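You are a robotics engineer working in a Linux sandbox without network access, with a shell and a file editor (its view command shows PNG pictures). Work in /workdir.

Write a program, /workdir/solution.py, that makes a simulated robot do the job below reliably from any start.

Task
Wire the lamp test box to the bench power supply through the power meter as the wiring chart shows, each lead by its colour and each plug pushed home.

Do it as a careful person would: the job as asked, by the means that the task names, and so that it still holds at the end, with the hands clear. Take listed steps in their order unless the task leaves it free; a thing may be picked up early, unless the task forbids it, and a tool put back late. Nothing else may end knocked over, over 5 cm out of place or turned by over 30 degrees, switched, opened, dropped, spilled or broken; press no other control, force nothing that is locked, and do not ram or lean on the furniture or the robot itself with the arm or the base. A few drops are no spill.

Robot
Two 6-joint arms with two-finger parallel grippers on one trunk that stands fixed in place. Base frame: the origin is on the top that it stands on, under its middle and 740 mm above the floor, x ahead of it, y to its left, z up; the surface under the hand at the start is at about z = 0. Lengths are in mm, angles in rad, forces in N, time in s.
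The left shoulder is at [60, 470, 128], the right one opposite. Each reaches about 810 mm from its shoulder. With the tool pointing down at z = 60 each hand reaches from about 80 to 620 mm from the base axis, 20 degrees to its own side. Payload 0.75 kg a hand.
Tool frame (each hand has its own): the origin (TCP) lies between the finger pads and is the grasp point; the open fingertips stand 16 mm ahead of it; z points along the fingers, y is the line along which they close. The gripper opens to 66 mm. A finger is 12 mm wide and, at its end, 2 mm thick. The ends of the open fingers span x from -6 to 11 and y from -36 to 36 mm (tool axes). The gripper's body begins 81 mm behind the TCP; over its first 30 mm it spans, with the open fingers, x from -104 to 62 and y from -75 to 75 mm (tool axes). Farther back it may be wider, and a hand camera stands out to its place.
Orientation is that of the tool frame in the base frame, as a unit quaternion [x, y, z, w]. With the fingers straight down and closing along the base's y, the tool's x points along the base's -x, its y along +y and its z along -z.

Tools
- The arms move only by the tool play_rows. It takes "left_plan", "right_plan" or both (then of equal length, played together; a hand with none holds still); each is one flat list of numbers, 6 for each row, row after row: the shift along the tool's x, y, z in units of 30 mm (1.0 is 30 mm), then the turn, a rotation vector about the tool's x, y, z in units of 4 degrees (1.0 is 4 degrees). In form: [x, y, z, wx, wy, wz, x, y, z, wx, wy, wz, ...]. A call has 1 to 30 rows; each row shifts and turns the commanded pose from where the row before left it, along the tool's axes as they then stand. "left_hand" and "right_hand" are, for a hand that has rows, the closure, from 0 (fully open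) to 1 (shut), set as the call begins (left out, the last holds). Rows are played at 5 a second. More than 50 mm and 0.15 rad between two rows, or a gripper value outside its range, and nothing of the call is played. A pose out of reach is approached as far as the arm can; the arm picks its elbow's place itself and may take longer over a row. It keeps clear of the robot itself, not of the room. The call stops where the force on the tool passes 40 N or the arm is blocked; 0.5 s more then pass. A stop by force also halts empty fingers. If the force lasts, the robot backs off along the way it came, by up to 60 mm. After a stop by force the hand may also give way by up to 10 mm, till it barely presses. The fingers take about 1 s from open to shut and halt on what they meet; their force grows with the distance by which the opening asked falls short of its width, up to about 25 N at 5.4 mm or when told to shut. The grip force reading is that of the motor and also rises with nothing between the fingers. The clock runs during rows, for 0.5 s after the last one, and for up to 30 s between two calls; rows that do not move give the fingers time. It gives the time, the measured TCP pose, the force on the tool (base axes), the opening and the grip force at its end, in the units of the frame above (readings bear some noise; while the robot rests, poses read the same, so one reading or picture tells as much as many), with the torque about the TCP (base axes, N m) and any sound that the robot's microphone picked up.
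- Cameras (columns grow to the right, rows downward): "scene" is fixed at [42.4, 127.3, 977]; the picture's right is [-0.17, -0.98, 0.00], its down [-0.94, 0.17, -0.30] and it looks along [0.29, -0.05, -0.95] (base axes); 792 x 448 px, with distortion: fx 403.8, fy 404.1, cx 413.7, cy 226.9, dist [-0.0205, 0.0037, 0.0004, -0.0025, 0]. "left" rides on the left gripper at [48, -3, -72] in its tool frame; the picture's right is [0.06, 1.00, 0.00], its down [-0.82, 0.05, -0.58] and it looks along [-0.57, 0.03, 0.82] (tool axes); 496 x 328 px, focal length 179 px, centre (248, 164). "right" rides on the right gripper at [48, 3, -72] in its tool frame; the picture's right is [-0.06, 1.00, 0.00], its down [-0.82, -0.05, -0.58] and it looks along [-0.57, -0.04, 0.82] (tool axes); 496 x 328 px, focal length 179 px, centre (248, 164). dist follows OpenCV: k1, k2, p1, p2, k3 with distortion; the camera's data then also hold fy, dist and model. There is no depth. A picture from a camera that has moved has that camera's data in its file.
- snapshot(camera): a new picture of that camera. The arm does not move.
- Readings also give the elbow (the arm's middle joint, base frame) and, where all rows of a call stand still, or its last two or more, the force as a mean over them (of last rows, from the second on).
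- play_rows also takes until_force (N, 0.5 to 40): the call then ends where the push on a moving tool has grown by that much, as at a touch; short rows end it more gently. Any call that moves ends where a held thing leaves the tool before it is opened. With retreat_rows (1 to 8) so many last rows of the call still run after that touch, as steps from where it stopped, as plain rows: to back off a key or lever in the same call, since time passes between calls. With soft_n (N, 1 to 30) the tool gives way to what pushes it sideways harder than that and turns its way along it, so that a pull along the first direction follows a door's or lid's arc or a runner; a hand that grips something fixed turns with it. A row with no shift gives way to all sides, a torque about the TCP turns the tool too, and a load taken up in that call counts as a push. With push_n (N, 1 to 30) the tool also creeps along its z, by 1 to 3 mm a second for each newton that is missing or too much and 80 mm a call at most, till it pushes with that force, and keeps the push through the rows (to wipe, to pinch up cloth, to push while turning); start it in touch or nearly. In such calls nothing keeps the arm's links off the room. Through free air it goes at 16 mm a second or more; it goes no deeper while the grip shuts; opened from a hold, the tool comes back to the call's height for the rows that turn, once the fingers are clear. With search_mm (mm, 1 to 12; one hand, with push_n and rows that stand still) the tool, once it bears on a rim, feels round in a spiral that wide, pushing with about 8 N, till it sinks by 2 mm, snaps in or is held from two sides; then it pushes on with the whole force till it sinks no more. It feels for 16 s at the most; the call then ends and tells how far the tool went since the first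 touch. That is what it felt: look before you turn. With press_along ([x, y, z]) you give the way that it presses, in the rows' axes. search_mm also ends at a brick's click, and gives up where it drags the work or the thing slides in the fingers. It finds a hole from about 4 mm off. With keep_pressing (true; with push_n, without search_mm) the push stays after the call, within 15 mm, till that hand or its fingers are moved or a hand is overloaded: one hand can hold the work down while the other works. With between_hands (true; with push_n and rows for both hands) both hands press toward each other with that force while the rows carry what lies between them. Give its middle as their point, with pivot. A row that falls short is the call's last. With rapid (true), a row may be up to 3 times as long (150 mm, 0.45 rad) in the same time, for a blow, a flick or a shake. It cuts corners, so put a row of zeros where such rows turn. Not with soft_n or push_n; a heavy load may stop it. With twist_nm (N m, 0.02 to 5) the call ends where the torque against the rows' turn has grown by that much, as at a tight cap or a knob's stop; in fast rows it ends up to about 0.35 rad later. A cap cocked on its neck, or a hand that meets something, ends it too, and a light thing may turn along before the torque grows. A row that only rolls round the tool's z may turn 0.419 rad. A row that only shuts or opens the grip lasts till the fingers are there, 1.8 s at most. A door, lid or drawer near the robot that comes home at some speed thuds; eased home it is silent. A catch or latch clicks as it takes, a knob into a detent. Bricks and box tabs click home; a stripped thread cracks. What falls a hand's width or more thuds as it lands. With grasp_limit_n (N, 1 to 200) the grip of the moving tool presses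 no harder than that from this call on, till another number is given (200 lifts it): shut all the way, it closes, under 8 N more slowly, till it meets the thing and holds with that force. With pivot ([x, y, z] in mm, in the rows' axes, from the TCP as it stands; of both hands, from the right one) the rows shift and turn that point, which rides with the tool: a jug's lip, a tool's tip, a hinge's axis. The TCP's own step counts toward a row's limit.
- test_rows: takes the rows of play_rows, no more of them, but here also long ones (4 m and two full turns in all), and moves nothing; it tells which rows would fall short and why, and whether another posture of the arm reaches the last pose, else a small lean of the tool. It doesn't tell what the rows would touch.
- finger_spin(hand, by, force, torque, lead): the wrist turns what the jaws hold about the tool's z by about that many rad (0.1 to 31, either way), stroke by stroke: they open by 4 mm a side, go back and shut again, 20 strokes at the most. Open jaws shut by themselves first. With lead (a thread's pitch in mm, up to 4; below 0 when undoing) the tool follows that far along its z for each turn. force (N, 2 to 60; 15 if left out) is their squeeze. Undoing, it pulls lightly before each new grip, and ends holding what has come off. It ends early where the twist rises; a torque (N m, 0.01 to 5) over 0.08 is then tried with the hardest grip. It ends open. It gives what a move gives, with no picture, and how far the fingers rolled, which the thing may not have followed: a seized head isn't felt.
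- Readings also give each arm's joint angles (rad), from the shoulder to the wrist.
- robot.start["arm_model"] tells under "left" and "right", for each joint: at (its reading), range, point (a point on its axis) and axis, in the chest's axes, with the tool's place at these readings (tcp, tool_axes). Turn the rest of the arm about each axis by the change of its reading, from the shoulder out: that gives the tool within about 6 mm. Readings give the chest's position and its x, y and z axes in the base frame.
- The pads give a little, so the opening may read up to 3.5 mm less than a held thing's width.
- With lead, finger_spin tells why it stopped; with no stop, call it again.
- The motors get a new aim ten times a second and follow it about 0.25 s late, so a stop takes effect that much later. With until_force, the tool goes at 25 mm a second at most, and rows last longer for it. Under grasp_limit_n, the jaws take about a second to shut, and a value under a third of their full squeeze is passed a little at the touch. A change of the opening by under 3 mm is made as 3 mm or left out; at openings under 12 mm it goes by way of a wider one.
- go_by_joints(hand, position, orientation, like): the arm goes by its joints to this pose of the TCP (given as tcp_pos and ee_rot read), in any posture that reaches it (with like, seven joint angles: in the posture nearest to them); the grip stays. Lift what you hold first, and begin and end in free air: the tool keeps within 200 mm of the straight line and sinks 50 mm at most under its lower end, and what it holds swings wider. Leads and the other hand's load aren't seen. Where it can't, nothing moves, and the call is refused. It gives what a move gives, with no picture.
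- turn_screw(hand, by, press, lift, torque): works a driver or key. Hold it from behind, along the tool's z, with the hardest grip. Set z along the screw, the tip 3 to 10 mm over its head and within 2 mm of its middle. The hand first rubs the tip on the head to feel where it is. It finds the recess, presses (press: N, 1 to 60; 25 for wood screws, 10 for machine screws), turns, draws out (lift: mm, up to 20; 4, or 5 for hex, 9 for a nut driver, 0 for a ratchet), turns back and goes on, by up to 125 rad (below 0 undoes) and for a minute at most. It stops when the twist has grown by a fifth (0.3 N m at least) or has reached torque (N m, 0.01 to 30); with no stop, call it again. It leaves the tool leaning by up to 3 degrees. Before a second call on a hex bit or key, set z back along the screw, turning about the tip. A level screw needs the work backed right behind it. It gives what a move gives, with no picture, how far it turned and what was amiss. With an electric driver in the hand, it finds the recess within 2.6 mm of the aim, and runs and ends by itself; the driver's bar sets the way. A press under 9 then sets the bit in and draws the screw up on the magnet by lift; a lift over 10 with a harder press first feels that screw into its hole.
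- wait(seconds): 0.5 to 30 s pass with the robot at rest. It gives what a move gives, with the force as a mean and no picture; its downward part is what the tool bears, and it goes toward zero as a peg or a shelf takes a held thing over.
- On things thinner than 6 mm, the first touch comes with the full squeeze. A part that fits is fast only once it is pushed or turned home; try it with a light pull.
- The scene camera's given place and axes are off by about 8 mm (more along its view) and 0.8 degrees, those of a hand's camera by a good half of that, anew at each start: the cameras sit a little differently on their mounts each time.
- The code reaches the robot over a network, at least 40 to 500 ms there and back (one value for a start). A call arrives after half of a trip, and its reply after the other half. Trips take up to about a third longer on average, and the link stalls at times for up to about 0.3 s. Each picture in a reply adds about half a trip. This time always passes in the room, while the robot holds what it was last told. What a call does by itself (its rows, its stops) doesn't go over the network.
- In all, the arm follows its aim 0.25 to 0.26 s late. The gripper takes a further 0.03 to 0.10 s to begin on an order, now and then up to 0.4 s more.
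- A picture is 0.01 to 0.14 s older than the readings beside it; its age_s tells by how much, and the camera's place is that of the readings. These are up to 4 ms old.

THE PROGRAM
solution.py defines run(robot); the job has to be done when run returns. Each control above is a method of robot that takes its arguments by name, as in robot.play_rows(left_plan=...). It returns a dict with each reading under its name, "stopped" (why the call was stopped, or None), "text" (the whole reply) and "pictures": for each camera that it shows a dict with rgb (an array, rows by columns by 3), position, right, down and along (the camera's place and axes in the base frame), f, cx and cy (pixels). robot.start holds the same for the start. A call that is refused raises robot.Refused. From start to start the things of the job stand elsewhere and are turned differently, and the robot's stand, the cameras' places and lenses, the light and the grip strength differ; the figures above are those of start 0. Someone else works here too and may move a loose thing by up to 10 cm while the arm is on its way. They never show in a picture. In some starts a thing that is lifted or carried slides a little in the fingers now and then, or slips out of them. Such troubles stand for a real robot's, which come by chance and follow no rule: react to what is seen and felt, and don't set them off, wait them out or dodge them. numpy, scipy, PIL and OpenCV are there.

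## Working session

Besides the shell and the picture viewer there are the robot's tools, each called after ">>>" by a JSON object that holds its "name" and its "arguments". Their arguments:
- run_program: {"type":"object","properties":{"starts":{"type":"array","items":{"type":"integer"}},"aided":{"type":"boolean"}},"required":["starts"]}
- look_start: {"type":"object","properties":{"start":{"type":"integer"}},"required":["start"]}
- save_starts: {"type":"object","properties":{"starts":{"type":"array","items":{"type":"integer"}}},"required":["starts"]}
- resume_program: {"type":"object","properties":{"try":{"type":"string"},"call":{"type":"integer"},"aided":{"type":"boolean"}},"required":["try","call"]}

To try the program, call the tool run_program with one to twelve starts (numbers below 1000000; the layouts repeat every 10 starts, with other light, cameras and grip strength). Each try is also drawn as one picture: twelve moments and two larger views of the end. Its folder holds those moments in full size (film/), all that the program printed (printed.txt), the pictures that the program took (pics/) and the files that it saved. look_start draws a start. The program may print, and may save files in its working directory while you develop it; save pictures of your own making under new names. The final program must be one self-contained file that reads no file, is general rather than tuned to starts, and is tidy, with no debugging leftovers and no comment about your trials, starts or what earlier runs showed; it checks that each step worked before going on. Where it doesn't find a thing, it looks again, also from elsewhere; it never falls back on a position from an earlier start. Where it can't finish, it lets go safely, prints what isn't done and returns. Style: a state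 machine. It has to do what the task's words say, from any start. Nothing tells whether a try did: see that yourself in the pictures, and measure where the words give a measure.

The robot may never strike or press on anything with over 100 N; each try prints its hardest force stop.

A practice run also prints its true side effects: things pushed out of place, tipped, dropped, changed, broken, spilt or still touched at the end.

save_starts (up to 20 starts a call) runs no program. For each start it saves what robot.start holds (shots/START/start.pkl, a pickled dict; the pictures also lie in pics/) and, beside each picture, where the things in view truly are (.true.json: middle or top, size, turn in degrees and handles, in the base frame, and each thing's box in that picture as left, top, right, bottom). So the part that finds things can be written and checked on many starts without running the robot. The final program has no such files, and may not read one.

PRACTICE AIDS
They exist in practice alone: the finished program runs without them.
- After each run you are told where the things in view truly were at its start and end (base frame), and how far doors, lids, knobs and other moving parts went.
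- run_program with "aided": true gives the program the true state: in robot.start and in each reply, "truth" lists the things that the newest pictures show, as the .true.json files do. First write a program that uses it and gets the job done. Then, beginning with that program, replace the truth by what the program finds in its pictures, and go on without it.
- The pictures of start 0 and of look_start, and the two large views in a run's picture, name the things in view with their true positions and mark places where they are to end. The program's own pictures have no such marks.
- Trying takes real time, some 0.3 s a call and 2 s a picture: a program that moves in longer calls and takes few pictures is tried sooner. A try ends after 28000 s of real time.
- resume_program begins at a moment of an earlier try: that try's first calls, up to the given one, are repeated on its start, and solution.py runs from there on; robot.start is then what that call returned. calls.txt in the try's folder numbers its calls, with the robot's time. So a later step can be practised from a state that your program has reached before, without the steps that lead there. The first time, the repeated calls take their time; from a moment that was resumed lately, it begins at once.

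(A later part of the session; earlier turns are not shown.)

>>> {"name": "run_program", "arguments": {"starts": [30,31,42,33,34,35,36,37,38,39], "aided": true}}

```text
start 30: the program ran to its end; ended at 729 s after 418 calls; force stops 0; side effects: none; picture: runs/029_start30/film.png
truly, at the start (base frame, mm): red test lead middle [312.0, 253.0, 3.0]; red banana plug middle [315.0, 150.0, 6.0], turned 12.0 degrees; red banana plug middle [354.0, 159.0, 6.0], turned -165.0 degrees; black test lead middle [213.0, 285.0, 3.0]; black banana plug middle [201.0, 183.0, 6.0], turned -9.0 degrees; black banana plug middle [240.0, 186.0, 6.0], turned 2.0 degrees; yellow test lead middle [326.0, -42.0, 3.0]; yellow banana plug middle [297.0, 57.0, 6.0], turned 2.0 degrees; yellow banana plug middle [337.0, 60.0, 6.0], turned 4.0 degrees; blue test lead middle [194.0, -83.0, 3.0]; blue banana plug middle [189.0, 20.0, 6.0], turned 177.0 degrees; blue banana plug middle [229.0, 14.0, 6.0], turned 179.0 degrees; lamp test box middle [446.0, -70.0, 48.0], turned -93.0 degrees; power meter middle [485.0, 100.0, 51.0], turned -90.0 degrees; bench power supply middle [479.0, 270.0, 66.0], turned -90.0 degrees
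truly, at the end (base frame, mm): red test lead middle [305.0, 226.0, 19.0]; red banana plug middle [401.0, 164.0, 36.0], turned 88.0 degrees; red banana plug middle [400.0, 289.0, 36.0], turned -88.0 degrees; black test lead middle [305.0, 187.0, 20.0]; black banana plug middle [401.0, 126.0, 36.0], turned 88.0 degrees; black banana plug middle [401.0, 249.0, 36.0], turned -80.0 degrees; yellow test lead middle [288.0, 30.0, 22.0]; yellow banana plug middle [401.0, 74.0, 36.0], turned -92.0 degrees; yellow banana plug middle [362.0, -45.0, 36.0], turned -94.0 degrees; blue test lead middle [286.0, -11.0, 21.0]; blue banana plug middle [401.0, 36.0, 36.0], turned 92.0 degrees; blue banana plug middle [360.0, -85.0, 36.0], turned -94.0 degrees; blue workshop t-shirt middle [328.0, -493.0, 44.0], its own corners (two of the hem, then the upper outer ends) [[422.0, -484.0, 4.0], [318.0, -512.0, 2.0], [409.0, -364.0, 12.0], [397.0, -552.0, 1.0]], the middle of its top edge [218.0, -460.0, 4.0], 12% lying open; bench power supply middle [480.0, 269.0, 66.0], turned -90.0 degrees; power meter middle [486.0, 100.0, 51.0], turned -90.0 degrees; lamp test box middle [446.0, -70.0, 48.0], turned -93.0 degrees
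all eight plugs are home

start 31: the program ran to its end; ended at 647 s after 381 calls; force stops 0; side effects: none; picture: runs/029_start31/film.png
truly, at the start (base frame, mm): red test lead middle [323.0, 354.0, 3.0]; red banana plug middle [310.0, 251.0, 6.0], turned 3.0 degrees; red banana plug middle [350.0, 254.0, 6.0], turned -175.0 degrees; black test lead middle [244.0, 319.0, 3.0]; black banana plug middle [228.0, 217.0, 6.0], turned -10.0 degrees; black banana plug middle [268.0, 218.0, 6.0], turned 0.0 degrees; yellow test lead middle [334.0, -58.0, 3.0]; yellow banana plug middle [322.0, 44.0, 6.0], turned -8.0 degrees; yellow banana plug middle [362.0, 41.0, 6.0], turned -6.0 degrees; blue test lead middle [289.0, 62.0, 3.0]; blue banana plug middle [308.0, 163.0, 6.0], turned 165.0 degrees; blue banana plug middle [345.0, 149.0, 6.0], turned -84.0 degrees; bench power supply middle [479.0, 320.0, 66.0], turned -90.0 degrees; blue workshop t-shirt middle [328.0, -443.0, 44.0], its own corners (two of the hem, then the upper outer ends) [[422.0, -434.0, 4.0], [318.0, -462.0, 2.0], [409.0, -314.0, 12.0], [397.0, -502.0, 1.0]], the middle of its top edge [218.0, -410.0, 4.0], 12% lying open; power meter middle [485.0, 150.0, 51.0], turned -90.0 degrees
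truly, at the end (base frame, mm): red test lead middle [305.0, 280.0, 20.0]; red banana plug middle [401.0, 214.0, 36.0], turned 89.0 degrees; red banana plug middle [400.0, 337.0, 36.0], turned -88.0 degrees; black test lead middle [304.0, 237.0, 22.0]; black banana plug middle [401.0, 176.0, 36.0], turned 85.0 degrees; black banana plug middle [400.0, 297.0, 36.0], turned 89.0 degrees; yellow test lead middle [300.0, 70.0, 21.0]; yellow banana plug middle [401.0, 124.0, 36.0], turned -91.0 degrees; yellow banana plug middle [390.0, 4.0, 36.0], turned -91.0 degrees; blue test lead middle [299.0, 28.0, 21.0]; blue banana plug middle [401.0, 86.0, 36.0], turned 91.0 degrees; blue banana plug middle [390.0, -36.0, 36.0], turned -94.0 degrees; blue workshop t-shirt middle [328.0, -443.0, 44.0], its own corners (two of the hem, then the upper outer ends) [[422.0, -434.0, 4.0], [318.0, -462.0, 2.0], [409.0, -314.0, 12.0], [397.0, -502.0, 1.0]], the middle of its top edge [218.0, -410.0, 4.0], 12% lying open; bench power supply middle [479.0, 318.0, 66.0], turned -89.0 degrees; power meter middle [486.0, 150.0, 51.0], turned -90.0 degrees
all eight plugs are home

start 42: the program ran to its end; ended at 718 s after 384 calls; force stops 0; side effects: none; picture: runs/029_start42/film.png
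truly, at the start (base frame, mm): red test lead middle [387.0, 300.0, 3.0]; red banana plug middle [320.0, 221.0, 6.0], turned -30.0 degrees; red banana plug middle [355.0, 202.0, 6.0], turned 152.0 degrees; black test lead middle [235.0, 168.0, 3.0]; black banana plug middle [204.0, 70.0, 6.0], turned -19.0 degrees; black banana plug middle [244.0, 66.0, 6.0], turned -9.0 degrees; yellow test lead middle [344.0, -111.0, 3.0]; yellow banana plug middle [319.0, -10.0, 6.0], turned -1.0 degrees; yellow banana plug middle [359.0, -8.0, 6.0], turned 2.0 degrees; blue test lead middle [244.0, -212.0, 3.0]; blue banana plug middle [223.0, -111.0, 6.0], turned -174.0 degrees; blue banana plug middle [263.0, -111.0, 6.0], turned -172.0 degrees; bench power supply middle [479.0, 220.0, 66.0], turned -90.0 degrees; lamp test box middle [476.0, -125.0, 48.0], turned -93.0 degrees; power meter middle [485.0, 50.0, 51.0], turned -90.0 degrees
truly, at the end (base frame, mm): red test lead middle [305.0, 177.0, 19.0]; red banana plug middle [401.0, 114.0, 36.0], turned -88.0 degrees; red banana plug middle [401.0, 240.0, 36.0], turned -86.0 degrees; black test lead middle [305.0, 139.0, 20.0]; black banana plug middle [401.0, 76.0, 36.0], turned 92.0 degrees; black banana plug middle [401.0, 200.0, 36.0], turned 90.0 degrees; yellow test lead middle [301.0, -33.0, 22.0]; yellow banana plug middle [401.0, 24.0, 36.0], turned -90.0 degrees; blue test lead middle [300.0, -73.0, 19.0]; blue banana plug middle [401.0, -14.0, 36.0], turned 94.0 degrees; blue workshop t-shirt middle [328.0, -543.0, 44.0], its own corners (two of the hem, then the upper outer ends) [[422.0, -534.0, 4.0], [318.0, -562.0, 2.0], [409.0, -414.0, 12.0], [397.0, -602.0, 1.0]], the middle of its top edge [218.0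, -510.0, 4.0], 12% lying open; bench power supply middle [480.0, 220.0, 66.0], turned -90.0 degrees; lamp test box middle [476.0, -125.0, 48.0], turned -93.0 degrees; power meter middle [486.0, 50.0, 51.0], turned -90.0 degrees
all eight plugs are home

start 33: the program ran to its end; ended at 832 s after 459 calls; force stops 0; side effects: none; picture: runs/029_start33/film.png
truly, at the start (base frame, mm): red test lead middle [332.0, 402.0, 3.0]; red banana plug middle [299.0, 304.0, 6.0], turned -8.0 degrees; red banana plug middle [339.0, 299.0, 6.0], turned 174.0 degrees; black test lead middle [263.0, 289.0, 3.0]; black banana plug middle [235.0, 189.0, 6.0], turned -14.0 degrees; black banana plug middle [275.0, 186.0, 6.0], turned -7.0 degrees; yellow test lead middle [278.0, -22.0, 3.0]; yellow banana plug middle [299.0, 79.0, 6.0], turned -24.0 degrees; yellow banana plug middle [336.0, 63.0, 6.0], turned -24.0 degrees; blue test lead middle [334.0, 104.0, 7.0]; blue banana plug middle [310.0, 204.0, 6.0], turned -1.0 degrees; blue banana plug middle [350.0, 204.0, 6.0], turned 0.0 degrees; bench power supply middle [479.0, 320.0, 66.0], turned -90.0 degrees; blue workshop t-shirt middle [328.0, -443.0, 44.0], its own corners (two of the hem, then the upper outer ends) [[422.0, -434.0, 4.0], [318.0, -462.0, 2.0], [409.0, -314.0, 12.0], [397.0, -502.0, 1.0]], the middle of its top edge [218.0, -410.0, 4.0], 12% lying open; power meter middle [485.0, 150.0, 51.0], turned -90.0 degrees
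truly, at the end (base frame, mm): red test lead middle [305.0, 278.0, 19.0]; red banana plug middle [401.0, 214.0, 36.0], turned 88.0 degrees; red banana plug middle [401.0, 340.0, 36.0], turned -89.0 degrees; black test lead middle [305.0, 238.0, 21.0]; black banana plug middle [401.0, 176.0, 36.0], turned 88.0 degrees; black banana plug middle [401.0, 300.0, 36.0], turned 93.0 degrees; yellow test lead middle [304.0, 63.0, 19.0]; yellow banana plug middle [401.0, 124.0, 36.0], turned 92.0 degrees; yellow banana plug middle [400.0, 5.0, 36.0], turned -91.0 degrees; blue test lead middle [304.0, 23.0, 21.0]; blue banana plug middle [401.0, 86.0, 36.0], turned 90.0 degrees; blue banana plug middle [400.0, -35.0, 36.0], turned -94.0 degrees; blue workshop t-shirt middle [328.0, -443.0, 44.0], its own corners (two of the hem, then the upper outer ends) [[422.0, -434.0, 4.0], [318.0, -462.0, 2.0], [409.0, -314.0, 12.0], [397.0, -502.0, 1.0]], the middle of its top edge [218.0, -410.0, 4.0], 12% lying open; bench power supply middle [480.0, 320.0, 66.0], turned -90.0 degrees; power meter middle [486.0, 150.0, 51.0], turned -90.0 degrees
all eight plugs are home

start 34: the program ran to its end; ended at 567 s after 348 calls; force stops 0; side effects: none; picture: runs/029_start34/film.png
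truly, at the start (base frame, mm): red test lead middle [248.0, 286.0, 3.0]; red banana plug middle [279.0, 188.0, 6.0], turned 28.0 degrees; red banana plug middle [314.0, 207.0, 6.0], turned -150.0 degrees; black test lead middle [202.0, 178.0, 3.0]; black banana plug middle [228.0, 78.0, 6.0], turned 13.0 degrees; black banana plug middle [264.0, 96.0, 6.0], turned 23.0 degrees; yellow test lead middle [370.0, -118.0, 3.0]; yellow banana plug middle [302.0, -40.0, 6.0], turned 29.0 degrees; yellow banana plug middle [336.0, -20.0, 6.0], turned 30.0 degrees; blue test lead middle [247.0, -149.0, 3.0]; blue banana plug middle [190.0, -64.0, 6.0], turned -151.0 degrees; blue banana plug middle [226.0, -48.0, 6.0], turned -149.0 degrees; bench power supply middle [468.0, 227.0, 66.0], turned -91.0 degrees; lamp test box middle [485.0, -115.0, 48.0], turned -90.0 degrees; power meter middle [485.0, 50.0, 51.0], turned -90.0 degrees
truly, at the end (base frame, mm): red test lead middle [306.0, 180.0, 19.0]; red banana plug middle [401.0, 114.0, 36.0], turned 88.0 degrees; red banana plug middle [401.0, 247.0, 36.0], turned -87.0 degrees; black test lead middle [306.0, 143.0, 20.0]; black banana plug middle [401.0, 76.0, 36.0], turned 87.0 degrees; black banana plug middle [400.0, 207.0, 36.0], turned 89.0 degrees; yellow test lead middle [311.0, -44.0, 16.0]; yellow banana plug middle [401.0, 24.0, 36.0], turned -92.0 degrees; yellow banana plug middle [400.0, -93.0, 36.0], turned -91.0 degrees; blue test lead middle [304.0, -74.0, 22.0]; blue banana plug middle [401.0, -14.0, 36.0], turned 94.0 degrees; blue banana plug middle [399.0, -133.0, 36.0], turned -92.0 degrees; blue workshop t-shirt middle [328.0, -542.0, 44.0], its own corners (two of the hem, then the upper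 outer ends) [[422.0, -534.0, 4.0], [318.0, -562.0, 2.0], [409.0, -414.0, 12.0], [397.0, -602.0, 1.0]], the middle of its top edge [218.0, -510.0, 4.0], 12% lying open; bench power supply middle [480.0, 226.0, 66.0], turned -90.0 degrees; lamp test box middle [485.0, -114.0, 48.0], turned -90.0 degrees; power meter middle [486.0, 50.0, 51.0], turned -90.0 degrees
all eight plugs are home

start 35: the program ran to its end; ended at 764 s after 457 calls; force stops 0; side effects: none; picture: runs/029_start35/film.png
truly, at the start (base frame, mm): red test lead middle [345.0, 239.0, 3.0]; red banana plug middle [331.0, 137.0, 6.0], turned 2.0 degrees; red banana plug middle [371.0, 139.0, 6.0], turned -175.0 degrees; black test lead middle [293.0, 313.0, 3.0]; black banana plug middle [220.0, 240.0, 6.0], turned -47.0 degrees; black banana plug middle [253.0, 218.0, 6.0], turned -37.0 degrees; yellow test lead middle [317.0, -95.0, 3.0]; yellow banana plug middle [323.0, 8.0, 6.0], turned -18.0 degrees; yellow banana plug middle [362.0, -2.0, 6.0], turned -16.0 degrees; blue banana plug middle [198.0, 81.0, 6.0], turned -172.0 degrees; bench power supply middle [442.0, 273.0, 66.0], turned -90.0 degrees; lamp test box middle [485.0, -65.0, 48.0], turned -90.0 degrees; power meter middle [485.0, 100.0, 51.0], turned -90.0 degrees
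truly, at the end (base frame, mm): red test lead middle [297.0, 228.0, 20.0]; red banana plug middle [401.0, 164.0, 36.0], turned 89.0 degrees; red banana plug middle [382.0, 299.0, 36.0], turned 64.0 degrees; black test lead middle [297.0, 189.0, 20.0]; black banana plug middle [401.0, 126.0, 36.0], turned 88.0 degrees; black banana plug middle [381.0, 259.0, 36.0], turned 89.0 degrees; yellow test lead middle [304.0, 17.0, 20.0]; yellow banana plug middle [401.0, 74.0, 36.0], turned -94.0 degrees; yellow banana plug middle [400.0, -45.0, 36.0], turned -91.0 degrees; blue test lead middle [324.0, -14.0, 22.0]; blue banana plug middle [401.0, 36.0, 36.0], turned -92.0 degrees; blue banana plug middle [400.0, -85.0, 36.0], turned -95.0 degrees; blue workshop t-shirt middle [328.0, -492.0, 44.0], its own corners (two of the hem, then the upper outer ends) [[422.0, -484.0, 4.0], [318.0, -512.0, 2.0], [409.0, -364.0, 12.0], [397.0, -552.0, 1.0]], the middle of its top edge [218.0, -460.0, 4.0], 12% lying open; bench power supply middle [462.0, 277.0, 66.0], turned -92.0 degrees; power meter middle [486.0, 100.0, 51.0], turned -90.0 degrees; lamp test box middle [485.0, -65.0, 48.0], turned -90.0 degrees
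survey: the right hand finds no clear way
survey: the right hand finds no clear way
all eight plugs are home

start 36: the program ran to its end; ended at 766 s after 445 calls; force stops 0; side effects: none; picture: runs/029_start36/film.png
truly, at the start (base frame, mm): red test lead middle [267.0, 379.0, 3.0]; red banana plug middle [309.0, 285.0, 6.0], turned 35.0 degrees; red banana plug middle [342.0, 309.0, 6.0], turned -143.0 degrees; black test lead middle [215.0, 301.0, 3.0]; black banana plug middle [182.0, 203.0, 6.0], turned -21.0 degrees; black banana plug middle [221.0, 198.0, 6.0], turned -10.0 degrees; yellow test lead middle [320.0, 85.0, 3.0]; yellow banana plug middle [316.0, 188.0, 6.0], turned -20.0 degrees; yellow banana plug middle [355.0, 182.0, 6.0], turned -10.0 degrees; blue test lead middle [288.0, -3.0, 4.0]; blue banana plug middle [273.0, 101.0, 6.0], turned 178.0 degrees; blue banana plug middle [315.0, 94.0, 6.0], turned 167.0 degrees; blue workshop t-shirt middle [328.0, -443.0, 44.0], its own corners (two of the hem, then the upper outer ends) [[422.0, -434.0, 4.0], [318.0, -462.0, 2.0], [409.0, -314.0, 12.0], [397.0, -502.0, 1.0]], the middle of its top edge [218.0, -410.0, 4.0], 12% lying open; bench power supply middle [479.0, 320.0, 66.0], turned -90.0 degrees; power meter middle [485.0, 150.0, 51.0], turned -90.0 degrees
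truly, at the end (base frame, mm): red test lead middle [305.0, 277.0, 19.0]; red banana plug middle [401.0, 214.0, 36.0], turned 89.0 degrees; red banana plug middle [401.0, 340.0, 36.0], turned -89.0 degrees; black test lead middle [305.0, 239.0, 20.0]; black banana plug middle [401.0, 176.0, 36.0], turned 89.0 degrees; black banana plug middle [401.0, 300.0, 36.0], turned 90.0 degrees; yellow test lead middle [304.0, 67.0, 19.0]; yellow banana plug middle [401.0, 124.0, 36.0], turned -92.0 degrees; yellow banana plug middle [400.0, 5.0, 36.0], turned -91.0 degrees; blue test lead middle [323.0, 34.0, 20.0]; blue banana plug middle [401.0, 86.0, 36.0], turned 94.0 degrees; blue banana plug middle [400.0, -35.0, 36.0], turned -91.0 degrees; blue workshop t-shirt middle [328.0, -443.0, 44.0], its own corners (two of the hem, then the upper outer ends) [[422.0, -434.0, 4.0], [318.0, -462.0, 2.0], [409.0, -314.0, 12.0], [397.0, -502.0, 1.0]], the middle of its top edge [218.0, -410.0, 4.0], 12% lying open; bench power supply middle [480.0, 320.0, 66.0], turned -90.0 degrees; power meter middle [486.0, 150.0, 51.0], turned -90.0 degrees
all eight plugs are home

start 37: the program ran to its end; ended at 578 s after 358 calls; force stops 0; side effects: none; picture: runs/029_start37/film.png
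truly, at the start (base frame, mm): red test lead middle [347.0, 377.0, 3.0]; red banana plug middle [312.0, 280.0, 6.0], turned -9.0 degrees; red banana plug middle [352.0, 274.0, 6.0], turned 173.0 degrees; black test lead middle [261.0, 243.0, 3.0]; black banana plug middle [194.0, 165.0, 6.0], turned -39.0 degrees; black banana plug middle [228.0, 145.0, 6.0], turned -32.0 degrees; yellow test lead middle [319.0, 26.0, 3.0]; yellow banana plug middle [331.0, 129.0, 6.0], turned -21.0 degrees; yellow banana plug middle [369.0, 116.0, 6.0], turned -19.0 degrees; blue test lead middle [205.0, -100.0, 3.0]; blue banana plug middle [235.0, -1.0, 6.0], turned -178.0 degrees; bench power supply middle [479.0, 270.0, 66.0], turned -90.0 degrees; lamp test box middle [485.0, -65.0, 48.0], turned -90.0 degrees; power meter middle [485.0, 100.0, 51.0], turned -90.0 degrees
truly, at the end (base frame, mm): red test lead middle [306.0, 225.0, 20.0]; red banana plug middle [401.0, 164.0, 36.0], turned -89.0 degrees; red banana plug middle [401.0, 290.0, 36.0], turned -89.0 degrees; black test lead middle [305.0, 189.0, 22.0]; black banana plug middle [401.0, 126.0, 36.0], turned 89.0 degrees; black banana plug middle [401.0, 250.0, 36.0], turned 89.0 degrees; yellow test lead middle [305.0, 8.0, 19.0]; yellow banana plug middle [401.0, 74.0, 36.0], turned 93.0 degrees; blue test lead middle [304.0, -24.0, 20.0]; blue banana plug middle [401.0, 36.0, 36.0], turned 93.0 degrees; blue workshop t-shirt middle [328.0, -493.0, 44.0], its own corners (two of the hem, then the upper outer ends) [[422.0, -484.0, 4.0], [318.0, -512.0, 2.0], [409.0, -364.0, 12.0], [397.0, -552.0, 1.0]], the middle of its top edge [218.0, -460.0, 4.0], 12% lying open; bench power supply middle [480.0, 270.0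, 66.0], turned -90.0 degrees; power meter middle [486.0, 100.0, 51.0], turned -90.0 degrees; lamp test box middle [485.0, -65.0, 48.0], turned -90.0 degrees
lay_down: there is no place to lay the plug down
all eight plugs are home

start 38: the program ran to its end; ended at 564 s after 340 calls; force stops 0; side effects: none; picture: runs/029_start38/film.png
truly, at the start (base frame, mm): red test lead middle [283.0, 332.0, 3.0]; red banana plug middle [290.0, 227.0, 6.0], turned 20.0 degrees; red banana plug middle [328.0, 242.0, 6.0], turned -158.0 degrees; black test lead middle [237.0, 429.0, 3.0]; black banana plug middle [210.0, 330.0, 6.0], turned -17.0 degrees; black banana plug middle [250.0, 327.0, 6.0], turned -5.0 degrees; yellow test lead middle [269.0, -81.0, 3.0]; yellow banana plug middle [306.0, 15.0, 6.0], turned -36.0 degrees; yellow banana plug middle [340.0, -6.0, 6.0], turned -33.0 degrees; blue test lead middle [168.0, -48.0, 3.0]; blue banana plug middle [175.0, 55.0, 6.0], turned 171.0 degrees; blue banana plug middle [214.0, 45.0, 6.0], turned 173.0 degrees; blue workshop t-shirt middle [328.0, -443.0, 44.0], its own corners (two of the hem, then the upper outer ends) [[422.0, -434.0, 4.0], [318.0, -462.0, 2.0], [409.0, -314.0, 12.0], [397.0, -502.0, 1.0]], the middle of its top edge [218.0, -410.0, 4.0], 12% lying open; bench power supply middle [479.0, 320.0, 66.0], turned -90.0 degrees; power meter middle [485.0, 150.0, 51.0], turned -90.0 degrees
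truly, at the end (base frame, mm): red test lead middle [306.0, 282.0, 19.0]; red banana plug middle [401.0, 214.0, 36.0], turned 88.0 degrees; red banana plug middle [401.0, 340.0, 36.0], turned -87.0 degrees; black test lead middle [305.0, 239.0, 20.0]; black banana plug middle [401.0, 176.0, 36.0], turned 88.0 degrees; black banana plug middle [401.0, 300.0, 36.0], turned 90.0 degrees; yellow test lead middle [305.0, 64.0, 20.0]; yellow banana plug middle [401.0, 124.0, 36.0], turned 93.0 degrees; yellow banana plug middle [400.0, -1.0, 36.0], turned -92.0 degrees; blue test lead middle [324.0, 34.0, 23.0]; blue banana plug middle [401.0, 86.0, 36.0], turned -93.0 degrees; blue banana plug middle [399.0, -41.0, 36.0], turned -93.0 degrees; blue workshop t-shirt middle [328.0, -443.0, 44.0], its own corners (two of the hem, then the upper outer ends) [[422.0, -434.0, 4.0], [318.0, -462.0, 2.0], [409.0, -314.0, 12.0], [397.0, -502.0, 1.0]], the middle of its top edge [218.0, -410.0, 4.0], 12% lying open; bench power supply middle [480.0, 320.0, 66.0], turned -90.0 degrees; power meter middle [486.0, 150.0, 51.0], turned -90.0 degrees
all eight plugs are home

start 39: the program ran to its end; ended at 1432 s after 763 calls; force stops 0; side effects: none; picture: runs/029_start39/film.png
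truly, at the start (base frame, mm): red test lead middle [351.0, 172.0, 3.0]; red banana plug middle [302.0, 81.0, 6.0], turned -18.0 degrees; red banana plug middle [341.0, 70.0, 6.0], turned 165.0 degrees; black test lead middle [328.0, 293.0, 3.0]; black banana plug middle [307.0, 192.0, 6.0], turned -11.0 degrees; black banana plug middle [346.0, 191.0, 6.0], turned -4.0 degrees; yellow test lead middle [336.0, -115.0, 3.0]; yellow banana plug middle [315.0, -14.0, 6.0], turned 0.0 degrees; yellow banana plug middle [355.0, -14.0, 6.0], turned 0.0 degrees; blue test lead middle [245.0, -97.0, 3.0]; blue banana plug middle [196.0, -6.0, 6.0], turned -157.0 degrees; blue banana plug middle [234.0, 6.0, 6.0], turned -155.0 degrees; lamp test box middle [443.0, -154.0, 48.0], turned -117.0 degrees; bench power supply middle [466.0, 231.0, 66.0], turned -84.0 degrees; power meter middle [485.0, 50.0, 51.0], turned -90.0 degrees
truly, at the end (base frame, mm): red test lead middle [381.0, 181.0, 36.0]; red banana plug middle [400.0, 129.0, 36.0], turned 89.0 degrees; red banana plug middle [396.0, 244.0, 7.0], turned 172.0 degrees; black test lead middle [313.0, 149.0, 22.0]; black banana plug middle [396.0, 209.0, 36.0], turned 96.0 degrees; black banana plug middle [401.0, 91.0, 36.0], turned 88.0 degrees; yellow test lead middle [306.0, -33.0, 14.0]; yellow banana plug middle [401.0, 39.0, 36.0], turned -91.0 degrees; yellow banana plug middle [381.0, -84.0, 36.0], turned -123.0 degrees; blue test lead middle [289.0, -31.0, 20.0]; blue banana plug middle [401.0, 1.0, 36.0], turned 92.0 degrees; blue banana plug middle [359.0, -118.0, 36.0], turned -123.0 degrees; blue workshop t-shirt middle [328.0, -543.0, 44.0], its own corners (two of the hem, then the upper outer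 ends) [[422.0, -534.0, 4.0], [318.0, -562.0, 2.0], [409.0, -414.0, 12.0], [397.0, -602.0, 1.0]], the middle of its top edge [218.0, -510.0, 4.0], 12% lying open; bench power supply middle [475.0, 236.0, 66.0], turned -85.0 degrees; lamp test box middle [442.0, -147.0, 48.0], turned -122.0 degrees; power meter middle [486.0, 65.0, 51.0], turned -90.0 degrees
pick: the black plug is not where it was seen
pick: the black plug is not where it was seen
pick: something lies in the way of the fingers
choose_shift: a black plug cannot be reached
pick: the black plug is not where it was seen
the red plug has come out of the supply
choose_shift: a red plug cannot be reached
choose_shift: a red plug cannot be reached
choose_shift: a red plug cannot be reached
choose_shift: a red plug cannot be reached
choose_shift: a red plug cannot be reached
choose_shift: a red plug cannot be reached
choose_shift: a red plug cannot be reached
choose_shift: a red plug cannot be reached
not done: no plug is home in [('supply', 0)]
```

```bash
cd /workdir && cat sm.py && python sm.py -t 029 2>&1 | cut -c1-220 | head -90
```

```text
import sys,glob,re
short=lambda s:re.sub(r' +',' ',s).replace('[ ','[').replace(' ]',']').replace('. ',' ').replace('.]',']')
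only='-t' in sys.argv
for r in [a for a in sys.argv[1:] if a[0]!='-']:
  for d in sorted(glob.glob(f'/workdir/runs/{r}*')):
    print('#####',d[14:]); L=open(d+'/log.txt').read().splitlines(); last=''; out=''; bad=False; v=''
    def flush():
        if out and (bad or not only): print(out)
    for l in L:
        if l.startswith('== '): call=l.split()[3]
        if l.startswith('      * '): v=l.split()[2]
        if l.startswith('   tip error'): last=short(l[13:])
        if l.startswith('move '):
            flush(); bad=False; w=short(l[5:]).replace('tilt 24 ','').replace(' 6]',']').replace("('",'').replace("', ",'').replace(')','').replace('left','L').replace('right','R')
            out=f'@{call} {v} '+re.sub(r' cost.*','',w)
        elif l.startswith('entered'):
            g=float(l.split()[1].split('>')[-1]); out+=f' E{g:.0f}' if g<-6 else f' MISS{last}{l.split()[1]}'; bad|=g>=-6
        elif l.startswith('pushed'): out+=' P'+l.split()[1] if 'snap' in l else ''; 
        elif l.startswith('TROUBLE'): out+=' T:'+v+' '+re.sub(r'\b(the|plug|is|was) ','',l[8:])[:38]; bad=True
        elif l.startswith(('lay','NOTE')): out+=' '+short(re.sub(r'\.\d+','',l)).replace('NOTE ','')
        elif 'stopped' in l or 'heard: pop' in l or 'thud' in l or 'ended' in l:
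            t=l[l.index(' w ')+8:] if ' w ' in l else l
            out+=' {'+l.split()[1]+':'+re.sub(r'\(.*?\)|stopped in row|the ','',t)[:40].strip()+'}'; bad=True
        elif l.startswith(('Traceback','  File')) or 'Error' in l: out+='\n'+l; bad=True
    flush()
##### 029_start30
##### 029_start31
##### 029_start33
##### 029_start34
@296 v089 blue R meter3 [184 -64] lean 0 MISS[3.1 3.1 -0]-1.1>-2.1 E-12 P15
##### 029_start35
 T: survey right hand finds no clear way T: survey right hand finds no clear way
##### 029_start36
@343 v101 blue R lamp1 [196 24] lean 0 MISS[1.4 -0.3 -1.3]-0.9>-1.5 E-12 P15
##### 029_start37
@301 v091 red L shift [362 227] lean 36 T:v094 lay_down there no place to lay down
##### 029_start38
##### 029_start39
@406 v118 black L meter1 [299 201] lean 0 T:v121 pick black not where it seen
@461 v143 black L supply1 [299 201] lean 0 T:v146 pick black not where it seen
@485 v153 black L shift [299 203] tilt 12 lean 0 {491:2 : force on tool changed by as much as} T:v155 pick something lies in way of fingers T:v172 choose_shift a black cannot be reached
@588 v194 black L shift [299 199] tilt 36 lean 0 T:v195 pick black not where it seen
@663 v221 black L supply1 [245 187] lean 0 backs out {677:heard: pop} E-10 P25 T:v234 choose_shift a red cannot be reached T:v235 choose_shift a red cannot be reached T:v236 choose_shift a red cannot be reached T:v237 ch
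##### 029_start42
```

```bash
cd /workdir && sed -n 1,430p src/f_job.py
```

```text
# --------------------------------------------------------------------------------------- job

TERMINALS = [(name, index) for name, sockets in BOX_SOCKETS.items() for index in range(len(sockets))]
OPEN, NARROW, SNUG, SHUT = 0.0, 0.65, 0.77, 1.0  # closures: to look, to straddle a plug, to touch down, to hold
LAMP_TOP, HOLD_FORCE = 88.0, 26.0
PIN_LENGTH = PLUG_TIP - PLUG_FRONT
SETBACKS_PER_LEAD, SETBACKS_IN_ALL = 8, 30
PUSH_FORCE, PUSHES = 15.0, ((0, 2.5), (2, 3.5), (4, 3.5))  # for each push the force added, and the degrees of rocking
HELD_DEPTH = 11.0  # a pin that is farther in stays there when it is let go
AWKWARD = 5.0  # a plug that is more awkward to take than this is first laid down anew

# Looks over the bench: x, y, z, then heading, tilt and lean in degrees.
SURVEY = {'left': [(330, 330, 190, 0, 0, 0), (310, 270, 120, 0, 25, 8), (290, 210, 125, -35, 22, 10),
                   (230, 240, 185, -30, 0, 0), (335, 160, 190, 0, 0, 0), (300, 120, 125, 35, 25, 0),
                   (300, 90, 115, 0, 35, 0), (230, 60, 180, 0, 0, -10), (303, 0, 115, 0, 28, -15)],
          'right': [(335, -130, 190, 0, 0, 0), (300, -140, 115, 0, 30, 0), (295, -100, 125, 35, 25, 0),
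                    (230, -30, 180, 0, 0, 0), (290, -50, 125, -30, 25, 0), (300, 10, 115, 0, 28, 15),
                    (330, -40, 165, 10, 8, 15)]}
SURVEY_SHIFTS = ((0, 0, 0), (-50, -70, 20), (-50, 70, 20))  # for a first, a second and a third round
# Looks at the chart: back from the meter, height, then heading and tilt in degrees.
CHART_LOOKS = ((130, 160, -6, 35), (110, 200, -6, 40), (160, 170, -12, 40), (90, 190, 0, 35),
               (160, 170, 6, 40), (130, 170, -18, 35), (130, 170, 14, 35), (190, 190, 0, 45))
# Looks at a box: back from it, to its left, and height.
BOX_LOOKS = ((85, 0, 128), (130, 0, 150), (130, 60, 150), (130, -60, 150), (190, 0, 160), (60, 0, 170))


def in_degrees(pose):
    return np.array(pose, float) * [1, 1, 1, DEG, DEG, DEG]


def left_first(plugs):
    """A lead's loose plugs, the left one first as seen along their pins."""
    way = sum(plug.axis for plug in plugs)
    return sorted(plugs, key=lambda plug: -np.cross(way, plug.middle)[2])


@dataclass
class Move:
    """A plug to be taken by an arm, either for a socket or to be laid down on a berth."""
    arm: Arm
    plug: Plug
    tilt: float
    lean: float
    cost: float
    terminal: tuple = None
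    berth: Plug = None

    def repeats(self, other):
        alike = self.arm is other.arm and self.tilt == other.tilt
        return alike and np.linalg.norm(self.plug.middle - other.plug.middle) < 12


class Job:
    """The state machine. Each state is a method that gives the next state."""

    def __init__(self, robot):
        self.body = Body(robot)
        self.boxes = self.body.boxes
        self.bench = Bench(self.body)
        self.wiring = {}  # terminal -> colour that the chart asks for
        self.colour = self.move = self.landing = self.grip = None
        self.waiting = None  # the lead for which this one is moved out of the way
        self.berths, self.berthed = [], None  # where this lead's plugs are yet to be laid, and the one laid last
        self.shifts = dict.fromkeys(COLOURS, 0)  # how often each lead has been laid down anew
        self.socket = self.doubt = self.lean = None  # the socket aimed at, its covariance, the hand's lean there
        self.misses = self.snaps = self.pops = 0
        self.hold = None  # the free hand's joint angles and its fingertips' place on the lamp box
        self.barred = []  # the hand's angles in the holds that left the other hand no way
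        self.hooked = self.laying = False
        self.failed = []  # the moves that went wrong
        self.setbacks = dict.fromkeys((None, *COLOURS), 0)

    def run(self):
        state = self.survey
        while state:
            mark(self, state)  #D
            try:
                state = state()
            except (Trouble, self.body.robot.Refused) as trouble:
                print(f'{state.__name__}: {trouble}')
                log('TROUBLE', state.__name__, trouble)  #D
                self.setbacks[self.colour] += 1
                state = self.recover if sum(self.setbacks.values()) < SETBACKS_IN_ALL + 6 else None
        missing = self.open_terminals() + self.ajar_terminals() if self.wiring else TERMINALS
        print(f'not done: no plug is home in {missing}' if missing else 'all eight plugs are home')

    # Finding out where things are

    def look_around(self, arm):
        """One hand's pictures of the bench, from high up first; they also tell where its camera sits."""
        body, views = self.body, []
        body.park(body.other(arm))
        for pose in SURVEY[arm.name]:
            pose = in_degrees(pose) + np.r_[SURVEY_SHIFTS[self.setbacks[None] % 3], 0, 0, 0]
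            if arm.room(pose) > -0.04 and body.gap(arm, arm.joints_for(pose), 66) > 0:
                body.travel(arm, pose, closure=OPEN)
                views.append(body.look(arm))
                for box in find_boxes(views[-1]):
                    self.boxes.setdefault(box.name, box)
        if not views:
            raise Trouble(f'the {arm.name} hand finds no place to look from')
        arm.mount, arm.mount_known = fit_mount(views), True
        log('mount', arm.name, arm.mount.round(1), len(views))  #D
        for view in views:
            view.place()
            view.paint()
        return views

    def survey(self):
        arms = self.body.right, self.body.left
        self.boxes.clear()
        views = [view for arm in arms for view in self.look_around(arm)]
        seen = [(view, box) for view in views for box in find_boxes(view)]
        sockets = []
        for name in BOX_SIZE:
            own = [(view, box) for view, box in seen if box.name == name]
            if not own:
                raise Trouble(f'the {name} was not found')
            middle = min((box for _, box in own), key=lambda box: sum(np.linalg.norm(box.foot - b.foot) for _, b in own))
            self.boxes[name] = middle
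            sockets += [s for view, box in own if np.linalg.norm(box.foot - middle.foot) < 45 for s in socket_sightings(view, box)]
        calibrate(arms, self.boxes, sockets, [])
        sockets = [sighting for view in views for box in self.boxes.values() for sighting in socket_sightings(view, box)]
        found = {view: self.bench.plugs_in(view) for view in views}
        groups = group_plugs([(view, plug) for view in views for plug in found[view]])
        marks = [[(view, view.project(plug.middle)) for view, plug in group] for group in groups if len(group) > 1]
        error = calibrate(arms, self.boxes, sockets, marks)
        log('calib2', len(sockets), [len(m) for m in marks], round(error, 2), *[(np.r_[a.offsets, a.mount_turn] / DEG).round(1) for a in arms], self.boxes)  #D
        if error > 2.0:
            raise Trouble('the pictures of the bench do not fit together')
        for view in views:
            self.bench.note(view, found[view])
        return self.read_chart

    def read_chart(self):
        """Read the chart till two pictures agree."""
        meter, orders = self.boxes['meter'], []
        for back, height, heading, tilt in CHART_LOOKS:
            view = self.look_from(self.body.left, meter.point(-back, 0, height), heading * DEG, tilt)
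            order = view and chart_colours(view, meter)
            if order and order in orders:
                self.wiring = dict(zip(TERMINALS, order))
                return self.next_lead
            orders.append(order)
        raise Trouble('the wiring chart could not be read')

    def open_terminals(self, colour=None):
        """The sockets that still want a plug, from left to right."""
        return [(name, index) for (name, index), wanted in self.wiring.items()
                if index not in self.boxes[name].filled and colour in (None, wanted)]

    def ajar_terminals(self):
        return [(box.name, index) for box in self.boxes.values() for index in box.ajar]

    def loose_plugs(self, colour):
        return left_first(self.bench.loose[colour][:len(self.open_terminals(colour))])

    def look_from(self, arm, place, heading, tilt):
        """A picture with open fingers from a place, the hand leaning as far as it must; None if out of reach."""
        body = self.body
        body.park(body.other(arm))
        for lean in (0, 10, 20, 30):
            pose = stance(place, heading, tilt * DEG, -arm.side * lean * DEG)
            if arm.room(pose) > 0 and body.gap(arm, arm.joints_for(pose), 66) > 5:
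                body.travel(arm, pose, closure=OPEN)
                return body.look(arm)
        return None

    def find_box(self, box, arm):
        """Look at a box's sockets, from farther and farther off till they are found. Notes its place,
        and gives its sockets' marks. A socket that has lost its plug is open again."""
        for back, left, height in BOX_LOOKS:
            view = self.look_from(arm, box.point(-back, left, height), box.heading, 25)
            if view is None:
                continue
            others = [replace(found, filled=box.filled, ajar=box.ajar) for found in find_boxes(view, self.body.seated()) if found.name == box.name]
            found, marks = next(filter(None, (fit_box(view, guess) for guess in [box] + others)), (None, {}))
            if found:
                box.foot, box.heading = found.foot, found.heading
                for index, (_, plug) in marks.items():
                    if plug is None and index in box.filled:
                        print(f'the {box.filled.pop(index)} plug has come out of the {box.name}')
                        box.ajar.discard(index)
                return marks
        raise Trouble(f'the {box.name} was not found')

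    def find_plugs(self):
        """Look over the bench, first where the lead is expected, till its loose plugs are seen."""
        body, colour = self.body, self.colour
        terminals, spots = self.open_terminals(colour), [plug.middle for plug in self.loose_plugs(colour)]
        expected = np.mean(spots, 0) if spots else self.boxes[terminals[0][0]].socket(terminals[0][1]) - [100, 0, 0]
        places = [np.array([x, y, 0.0]) for x in (345, 235, 135) for y in range(-260, 481, 120)]
        places.sort(key=lambda place: np.linalg.norm((place - expected) * [1.5, 1, 0]))
        self.bench.forget(colour)
        for place in [expected.clip([150, -260, 0], [350, 480, 0])] + places:
            arm = body.left if place[1] > (-10 if body.right.tool()[0][1] < -300 else 50) else body.right
            view = self.look_from(arm, [max(place[0], 215), place[1], 150], 0, min(place[0] - 215, 0) / 4)
            if view:
                self.bench.note(view, self.bench.plugs_in(view))
                log('found', colour, [(p.middle[:2].round(), round(heading_of(p.axis) / DEG), round(p.match, 2), {c: round(v, 2) for c, v in p.clutter.items() if v > 0.01}) for p in self.bench.loose[colour]])  #D
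            if len(self.bench.loose[colour]) >= len(terminals):
                break
        if not self.bench.loose[colour]:
            raise Trouble(f'no loose {colour} plug was found')
        return self.choose_shift if self.waiting or self.berths else self.choose_move

    # Planning

    def under_loop(self, colour, points):
        """How far points lie inside the outline that a lead will have when both its plugs are home."""
        ends = [self.boxes[name].plug(index) for (name, index), wanted in self.wiring.items() if wanted == colour]
        corners = np.vstack([ends[0].points(-25, -197), ends[1].points(-197, -25)])
        part = np.linspace(0, 1, 15)[:, None]
        curve = np.hstack([(1 - part) ** 3, 3 * part * (1 - part) ** 2, 3 * part ** 2 * (1 - part), part ** 3]) @ corners
        outline = np.vstack([ends[0].tip, curve, ends[1].tip])
        return -outside_distance(outline[:, :2], points.reshape(-1, 3)[:, :2]).reshape(points.shape[:-1])

    def blockers(self, colour):
        """The leads that lie on this one's plugs, or that it would cover."""
        front = min(self.boxes[name].socket(index)[0] for (name, index), wanted in self.wiring.items() if wanted == colour)

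        def blocks(other):
            cable = BENCH[self.bench.cables[other]]
            cable = cable[np.abs(cable[:, 0] - front + 70) < 50]
            if len(self.open_terminals(other)) == 2 and (self.under_loop(colour, cable) > 5).sum() > 60:
                return True
            covered = any(self.under_loop(colour, plug.points(-15, 5, 25)).max() > -4 for plug in self.loose_plugs(other))
            return covered or any(plug.clutter.get(other, 0) > 0.04 for plug in self.loose_plugs(colour))

        return [other for other in COLOURS if other != colour and self.loose_plugs(other) and self.shifts[other] < 2 and blocks(other)]

    def next_lead(self):
        """Finish a lead that is begun; else take the one for which least has to be moved out of the way."""
        self.colour = self.move = self.socket = self.waiting = self.berthed = None
        self.berths = []
        if sum(self.setbacks.values()) >= SETBACKS_IN_ALL or self.setbacks[None] > 5:
            return self.clear_hands
        if not self.wiring:
            return self.survey
        for terminal in self.ajar_terminals():
            if self.setbacks[self.wiring[terminal]] < SETBACKS_PER_LEAD:
                self.colour = self.wiring[terminal]
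                arm = min(self.pluggers(terminal).items(), key=lambda pair: pair[1])[0]
                self.move = Move(arm, self.boxes[terminal[0]].plug(terminal[1]), GRIP_TILT, 0.0, 0.0, terminal)
                return self.retake
        colours = [colour for colour in COLOURS if self.open_terminals(colour) and self.setbacks[colour] < SETBACKS_PER_LEAD]
        if not colours or self.body.heard('pop') > self.pops:
            return self.check_work

        def bother(colour):
            moved = [plug for other in self.blockers(colour) for plug in self.loose_plugs(other)]
            nearness = np.mean([plug.middle[0] for plug in self.loose_plugs(colour)] or [0])
            work = sum(1 + 25 * sum(plug.clutter.values()) for plug in moved) - nearness / 100
            return self.setbacks[colour] // 4, len(self.open_terminals(colour)), work

        log('bother', {colour: (round(bother(colour)[2], 1), *self.blockers(colour)) for colour in colours})  #D
        self.colour = min(colours, key=bother)
        return self.find_plugs

    def grasp_stance(self, plug, tilt, lean):
        """The pose in which the fingertips stand on the bench on either side of a plug's body."""
        heading = heading_of(plug.axis)
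        axes = tool_axes(heading, tilt, lean)
        depth = (tool_axes(0, tilt) @ FINGERTIP)[2]
        above = -depth - PLUG_RADIUS + (0.5 + 7 * abs(np.sin(lean))) / np.cos(lean)
        return stance(plug.middle - GRIP_BACK * plug.axis + above * np.cross(axes[:, 1], -plug.axis), heading, tilt, lean)

    def grasp(self, arm, plug, tilt):
        """The least awkward way for an arm to take a plug with this tilt, or None."""
        moves = []
        for lean in np.arange(-36, 37, 4) * DEG:
            pose = self.grasp_stance(plug, tilt, lean)
            room, gap = self.leeway(arm, pose)
            if room > 0.02 and gap > 2:
                cost = (lean / (12 * DEG)) ** 2 + max(9 - gap, 0) ** 2 / 10 + 20 * max(0.15 - room, 0) + abs(tilt - GRIP_TILT) / (15 * DEG)
                moves.append(Move(arm, plug, tilt, lean, cost))
        best = min(moves, key=lambda move: move.cost, default=None)
        return best and replace(best, cost=best.cost + 3 * sum(best.repeats(other) for other in self.failed))

    def leeway(self, arm, pose):
        """The room in the joints and the gap around the hand, from a pose on the bench upward."""
        room = min(arm.room(pose), arm.room(raised(pose, 55)))
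        if room < 0:
            return room, 0.0
        return room, min(self.body.gap(arm, arm.joints_for(raised(pose, up)), 26, alone=True) for up in (0, 30))

    def plugging(self, arm, terminal, grip):
        """How awkward it is for an arm to plug a socket, and the best lean of the hand for it."""
        box = self.boxes[terminal[0]]
        socket, inward = box.socket(terminal[1]), level(box.heading)
        if box.name == 'lamp' and arm is self.body.left:
            return np.inf, 0.0
        lever = abs(np.cross(socket - arm.shoulder, inward)[2])
        choices = [(np.inf, 0.0)]
        for lean in np.arange(-30, 36, 5) * DEG:
            home, start = (grip.stance_for(socket + depth * inward, box.heading, lean) for depth in (17, -32))
            room = min(arm.room(home), arm.room(raised(start, 25)))
            if room > 0.03:
                gap = self.body.gap(arm, arm.joints_for(home), 20, alone=True)
                wanted = 30 * DEG if box.name == 'lamp' else 0
                choices.append((4 * abs(lean - wanted) + 30 * max(0.25 - room, 0) + 0.8 * max(4 - gap, 0), lean))
        cost, lean = min(choices)
        return cost + max(lever - 440, 0) / 20, lean

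    def pluggers(self, terminal):
        """The arms that can plug a socket, each with how much more awkwardly than the best."""
        efforts = {arm: self.plugging(arm, terminal, Grip.usual(self.colour))[0] for arm in (self.body.left, self.body.right)}
        return {arm: effort - min(efforts.values()) for arm, effort in efforts.items() if np.isfinite(effort)}

    def choose_move(self):
        blockers = self.blockers(self.colour)
        if blockers:
            self.colour, self.waiting = blockers[0], self.colour
            return self.find_plugs
        terminals, plugs = self.open_terminals(self.colour), self.loose_plugs(self.colour)
        moves = []
        for terminal in terminals:
            for (arm, effort), plug in itertools.product(self.pluggers(terminal).items(), plugs):
                # The other plug stays clear of the boxes if the lead's bend lies on this socket's
                # side, and the lead stays untwisted if its left plug goes to the left socket.
                side = 1 if terminal == terminals[0] else -1
                drawback = 12 * max(side * plug.axis[1] - 0.2, 0) * (len(terminals) == 2)
                drawback += 15 * (len(plugs) == 2 and plugs.index(plug) != terminals.index(terminal))
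                move = self.grasp(arm, plug, GRIP_TILT)
                if move:
                    moves.append(replace(move, cost=move.cost + drawback + effort, terminal=terminal))
        self.move = move = min(moves, key=lambda move: move.cost, default=None)
        if move is None or (move.cost > AWKWARD and self.shifts[self.colour] < 4):
            log('awkward', move and (move.arm.name, round(move.lean / DEG), round(move.cost, 1)))  #D
            return self.choose_shift
        log('move', self.colour, move.arm.name, move.terminal, move.plug.middle.round(), 'tilt', round(move.tilt / DEG), 'lean', round(move.lean / DEG), 'cost', round(move.cost, 1))  #D
        return self.check_box

    def free_berths(self, plugs):
        """Places on the bench for one of a lead's plugs or for both side by side, the best first."""
        colour, terminals = self.colour, self.open_terminals(self.colour)
        sockets = np.array([self.boxes[name].socket(index) for name, index in terminals])
        xs, ys, headings = (grid.ravel() for grid in np.meshgrid(
            np.arange(150, 340, 12), sockets[:, 1].mean() + np.arange(-165, 166, 15), np.arange(-105, 106, 15) * DEG))
        axes = np.column_stack([np.cos(headings), np.sin(headings), 0 * xs])
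        sides = np.array([22, -22] if len(plugs) == 2 else [0])
        middles = np.column_stack([xs, ys, 0 * xs + PLUG_RADIUS])[:, None] + sides[:, None] * np.cross(UP, axes)[:, None]

        def points(*along):
            return middles[:, :, None] + np.array(along)[:, None] * axes[:, None, None]

        bodies, cables = points(-20, 0, 15, 30), points(*range(-40, -65 * len(plugs), -12))
        costs = (24 - self.bench.clearance(colour, bodies)).clip(0).sum((1, 2)) / 8
        costs += (10 - self.bench.clearance(colour, cables)).clip(0).sum((1, 2)) / 25
        for other in set(COLOURS) - {colour}:
            weight = 0.3 if other == self.waiting or not self.open_terminals(other) else 0.01
            costs += weight * (25 + self.under_loop(other, bodies).max((1, 2))).clip(0)
        for plug in self.loose_plugs(colour):
            if plug not in plugs:
                costs += (38 - np.linalg.norm(bodies - plug.middle, axis=-1).min((1, 2))).clip(0)
        for plug in self.body.seated().values():
            if plug.colour == colour:
                span = np.linalg.norm(points(-25)[:, 0, 0] - plug.points(-25), axis=-1)
                costs += (span - 190).clip(0) / 5 + (70 - span).clip(0) / 10
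        shifts = np.linalg.norm(middles - [plug.middle for plug in plugs], axis=-1).mean(1)
        costs += shifts / 100 + (40 - shifts).clip(0) / 5 * bool(self.waiting)
        costs += np.abs(wrap(headings - heading_of(sum(plug.axis for plug in plugs)))) + np.abs(ys - sockets[:, 1].mean()) / 150
        takers = [[arm for arm, effort in self.pluggers(terminal).items() if effort < 2] for terminal in terminals]
        if len(plugs) < len(terminals):
            takers = [takers[0 if plugs[0].axis[1] < 0 else 1]]
        for best in np.argsort(costs)[:3000]:
            berths = [Plug(colour, middle, axes[best]) for middle in middles[best]]
            if all(any(self.at_ease(arm, self.grasp_stance(berth, GRIP_TILT, 0.0), 0.12) for arm in arms)
                   for berth, arms in zip(berths, takers)):
                yield berths

    def at_ease(self, arm, pose, spare):
        room, gap = self.leeway(arm, pose)
        return room > spare and gap > 9

    def laying_stance(self, arm, grip, berth):
        """A pose that lays a held plug on a berth, or None."""
        poses = (grip.stance_for(berth.tip, heading_of(berth.axis), lean * DEG) for lean in (0, 10, -10, 20, -20))
        return next((pose for pose in poses if self.at_ease(arm, pose, 0.04)), None)

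    def choose_shift(self):
        """Choose berths for the lead's loose plugs, unless that is done, and the plug to be laid there next."""
        plugs = self.loose_plugs(self.colour)
        if self.berths:
            plugs, choices = [max(plugs, key=lambda plug: np.linalg.norm(plug.middle - self.berthed.middle))], [self.berths]
        else:
            self.shifts[self.colour] += 1
            choices = self.free_berths(plugs)
        takes = [sorted(filter(None, (self.grasp(arm, plug, tilt * DEG) for arm in (self.body.left, self.body.right)
                                      for tilt in (-10, 0, 12, 24, 36))), key=lambda move: move.cost) for plug in plugs]
        if not all(takes):
            raise Trouble(f'a {self.colour} plug cannot be reached')
        for berths in choices:
            moves = [next((replace(move, berth=berth) for move in own if move.cost < own[0].cost + 4 and
                           self.laying_stance(move.arm, Grip.usual(self.colour, move.tilt), berth) is not None), None)
                     for own, berth in zip(takes, berths)]
            if all(moves):
                # The plug whose move spreads the lead goes first, so that its cable doesn't cross.
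                self.move = move = max(moves, key=lambda move: sum(np.linalg.norm(move.berth.middle - plug.middle)
                                                                   for plug in plugs if plug is not move.plug))
                self.berths = [berth for berth in berths if berth is not move.berth]
                log('move', self.colour, move.arm.name, 'shift', move.plug.middle.round(), 'tilt', round(move.tilt / DEG), 'lean', round(move.lean / DEG), 'cost', round(move.cost, 1))  #D
                return self.pick
        raise Trouble(f'there is no free place for the {self.colour} lead')

    def check_box(self):
        """The box may have been moved since it was last seen."""
        box = self.boxes[self.move.terminal[0]]
        before = box.foot, len(box.filled)
        self.find_box(box, self.move.arm)
        return self.pick if np.linalg.norm(box.foot - before[0]) < 15 and len(box.filled) == before[1] else self.next_lead

    # Taking a plug

    def pick(self):
        """Come down over the plug in two steps, looking before each."""
        body, move = self.body, self.move
        arm, plug = move.arm, move.plug
        body.park(body.other(arm))
        body.travel(arm, raised(self.grasp_stance(plug, move.tilt, move.lean), 55), closure=NARROW)
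        for height in (24, 4):
            view = body.look(arm)
            seen = fit_lying_plug(view, plug)
            if seen.match < 0.7:
                seen = min(self.bench.plugs_in(view, [self.colour]), key=lambda other: np.linalg.norm(other.middle - plug.middle), default=seen)
            log('plug', seen.middle.round(1), round(heading_of(seen.axis) / DEG, 1), round(seen.match, 2), 'clutter', round(sum(clutter(view, seen).values()), 2))  #D
            note(view, seen)  #D
            if seen.match < 0.6 or np.linalg.norm(seen.middle - plug.middle) > 18 or seen.axis @ plug.axis < 0.9:
                raise Trouble(f'the {self.colour} plug is not where it was seen')
```

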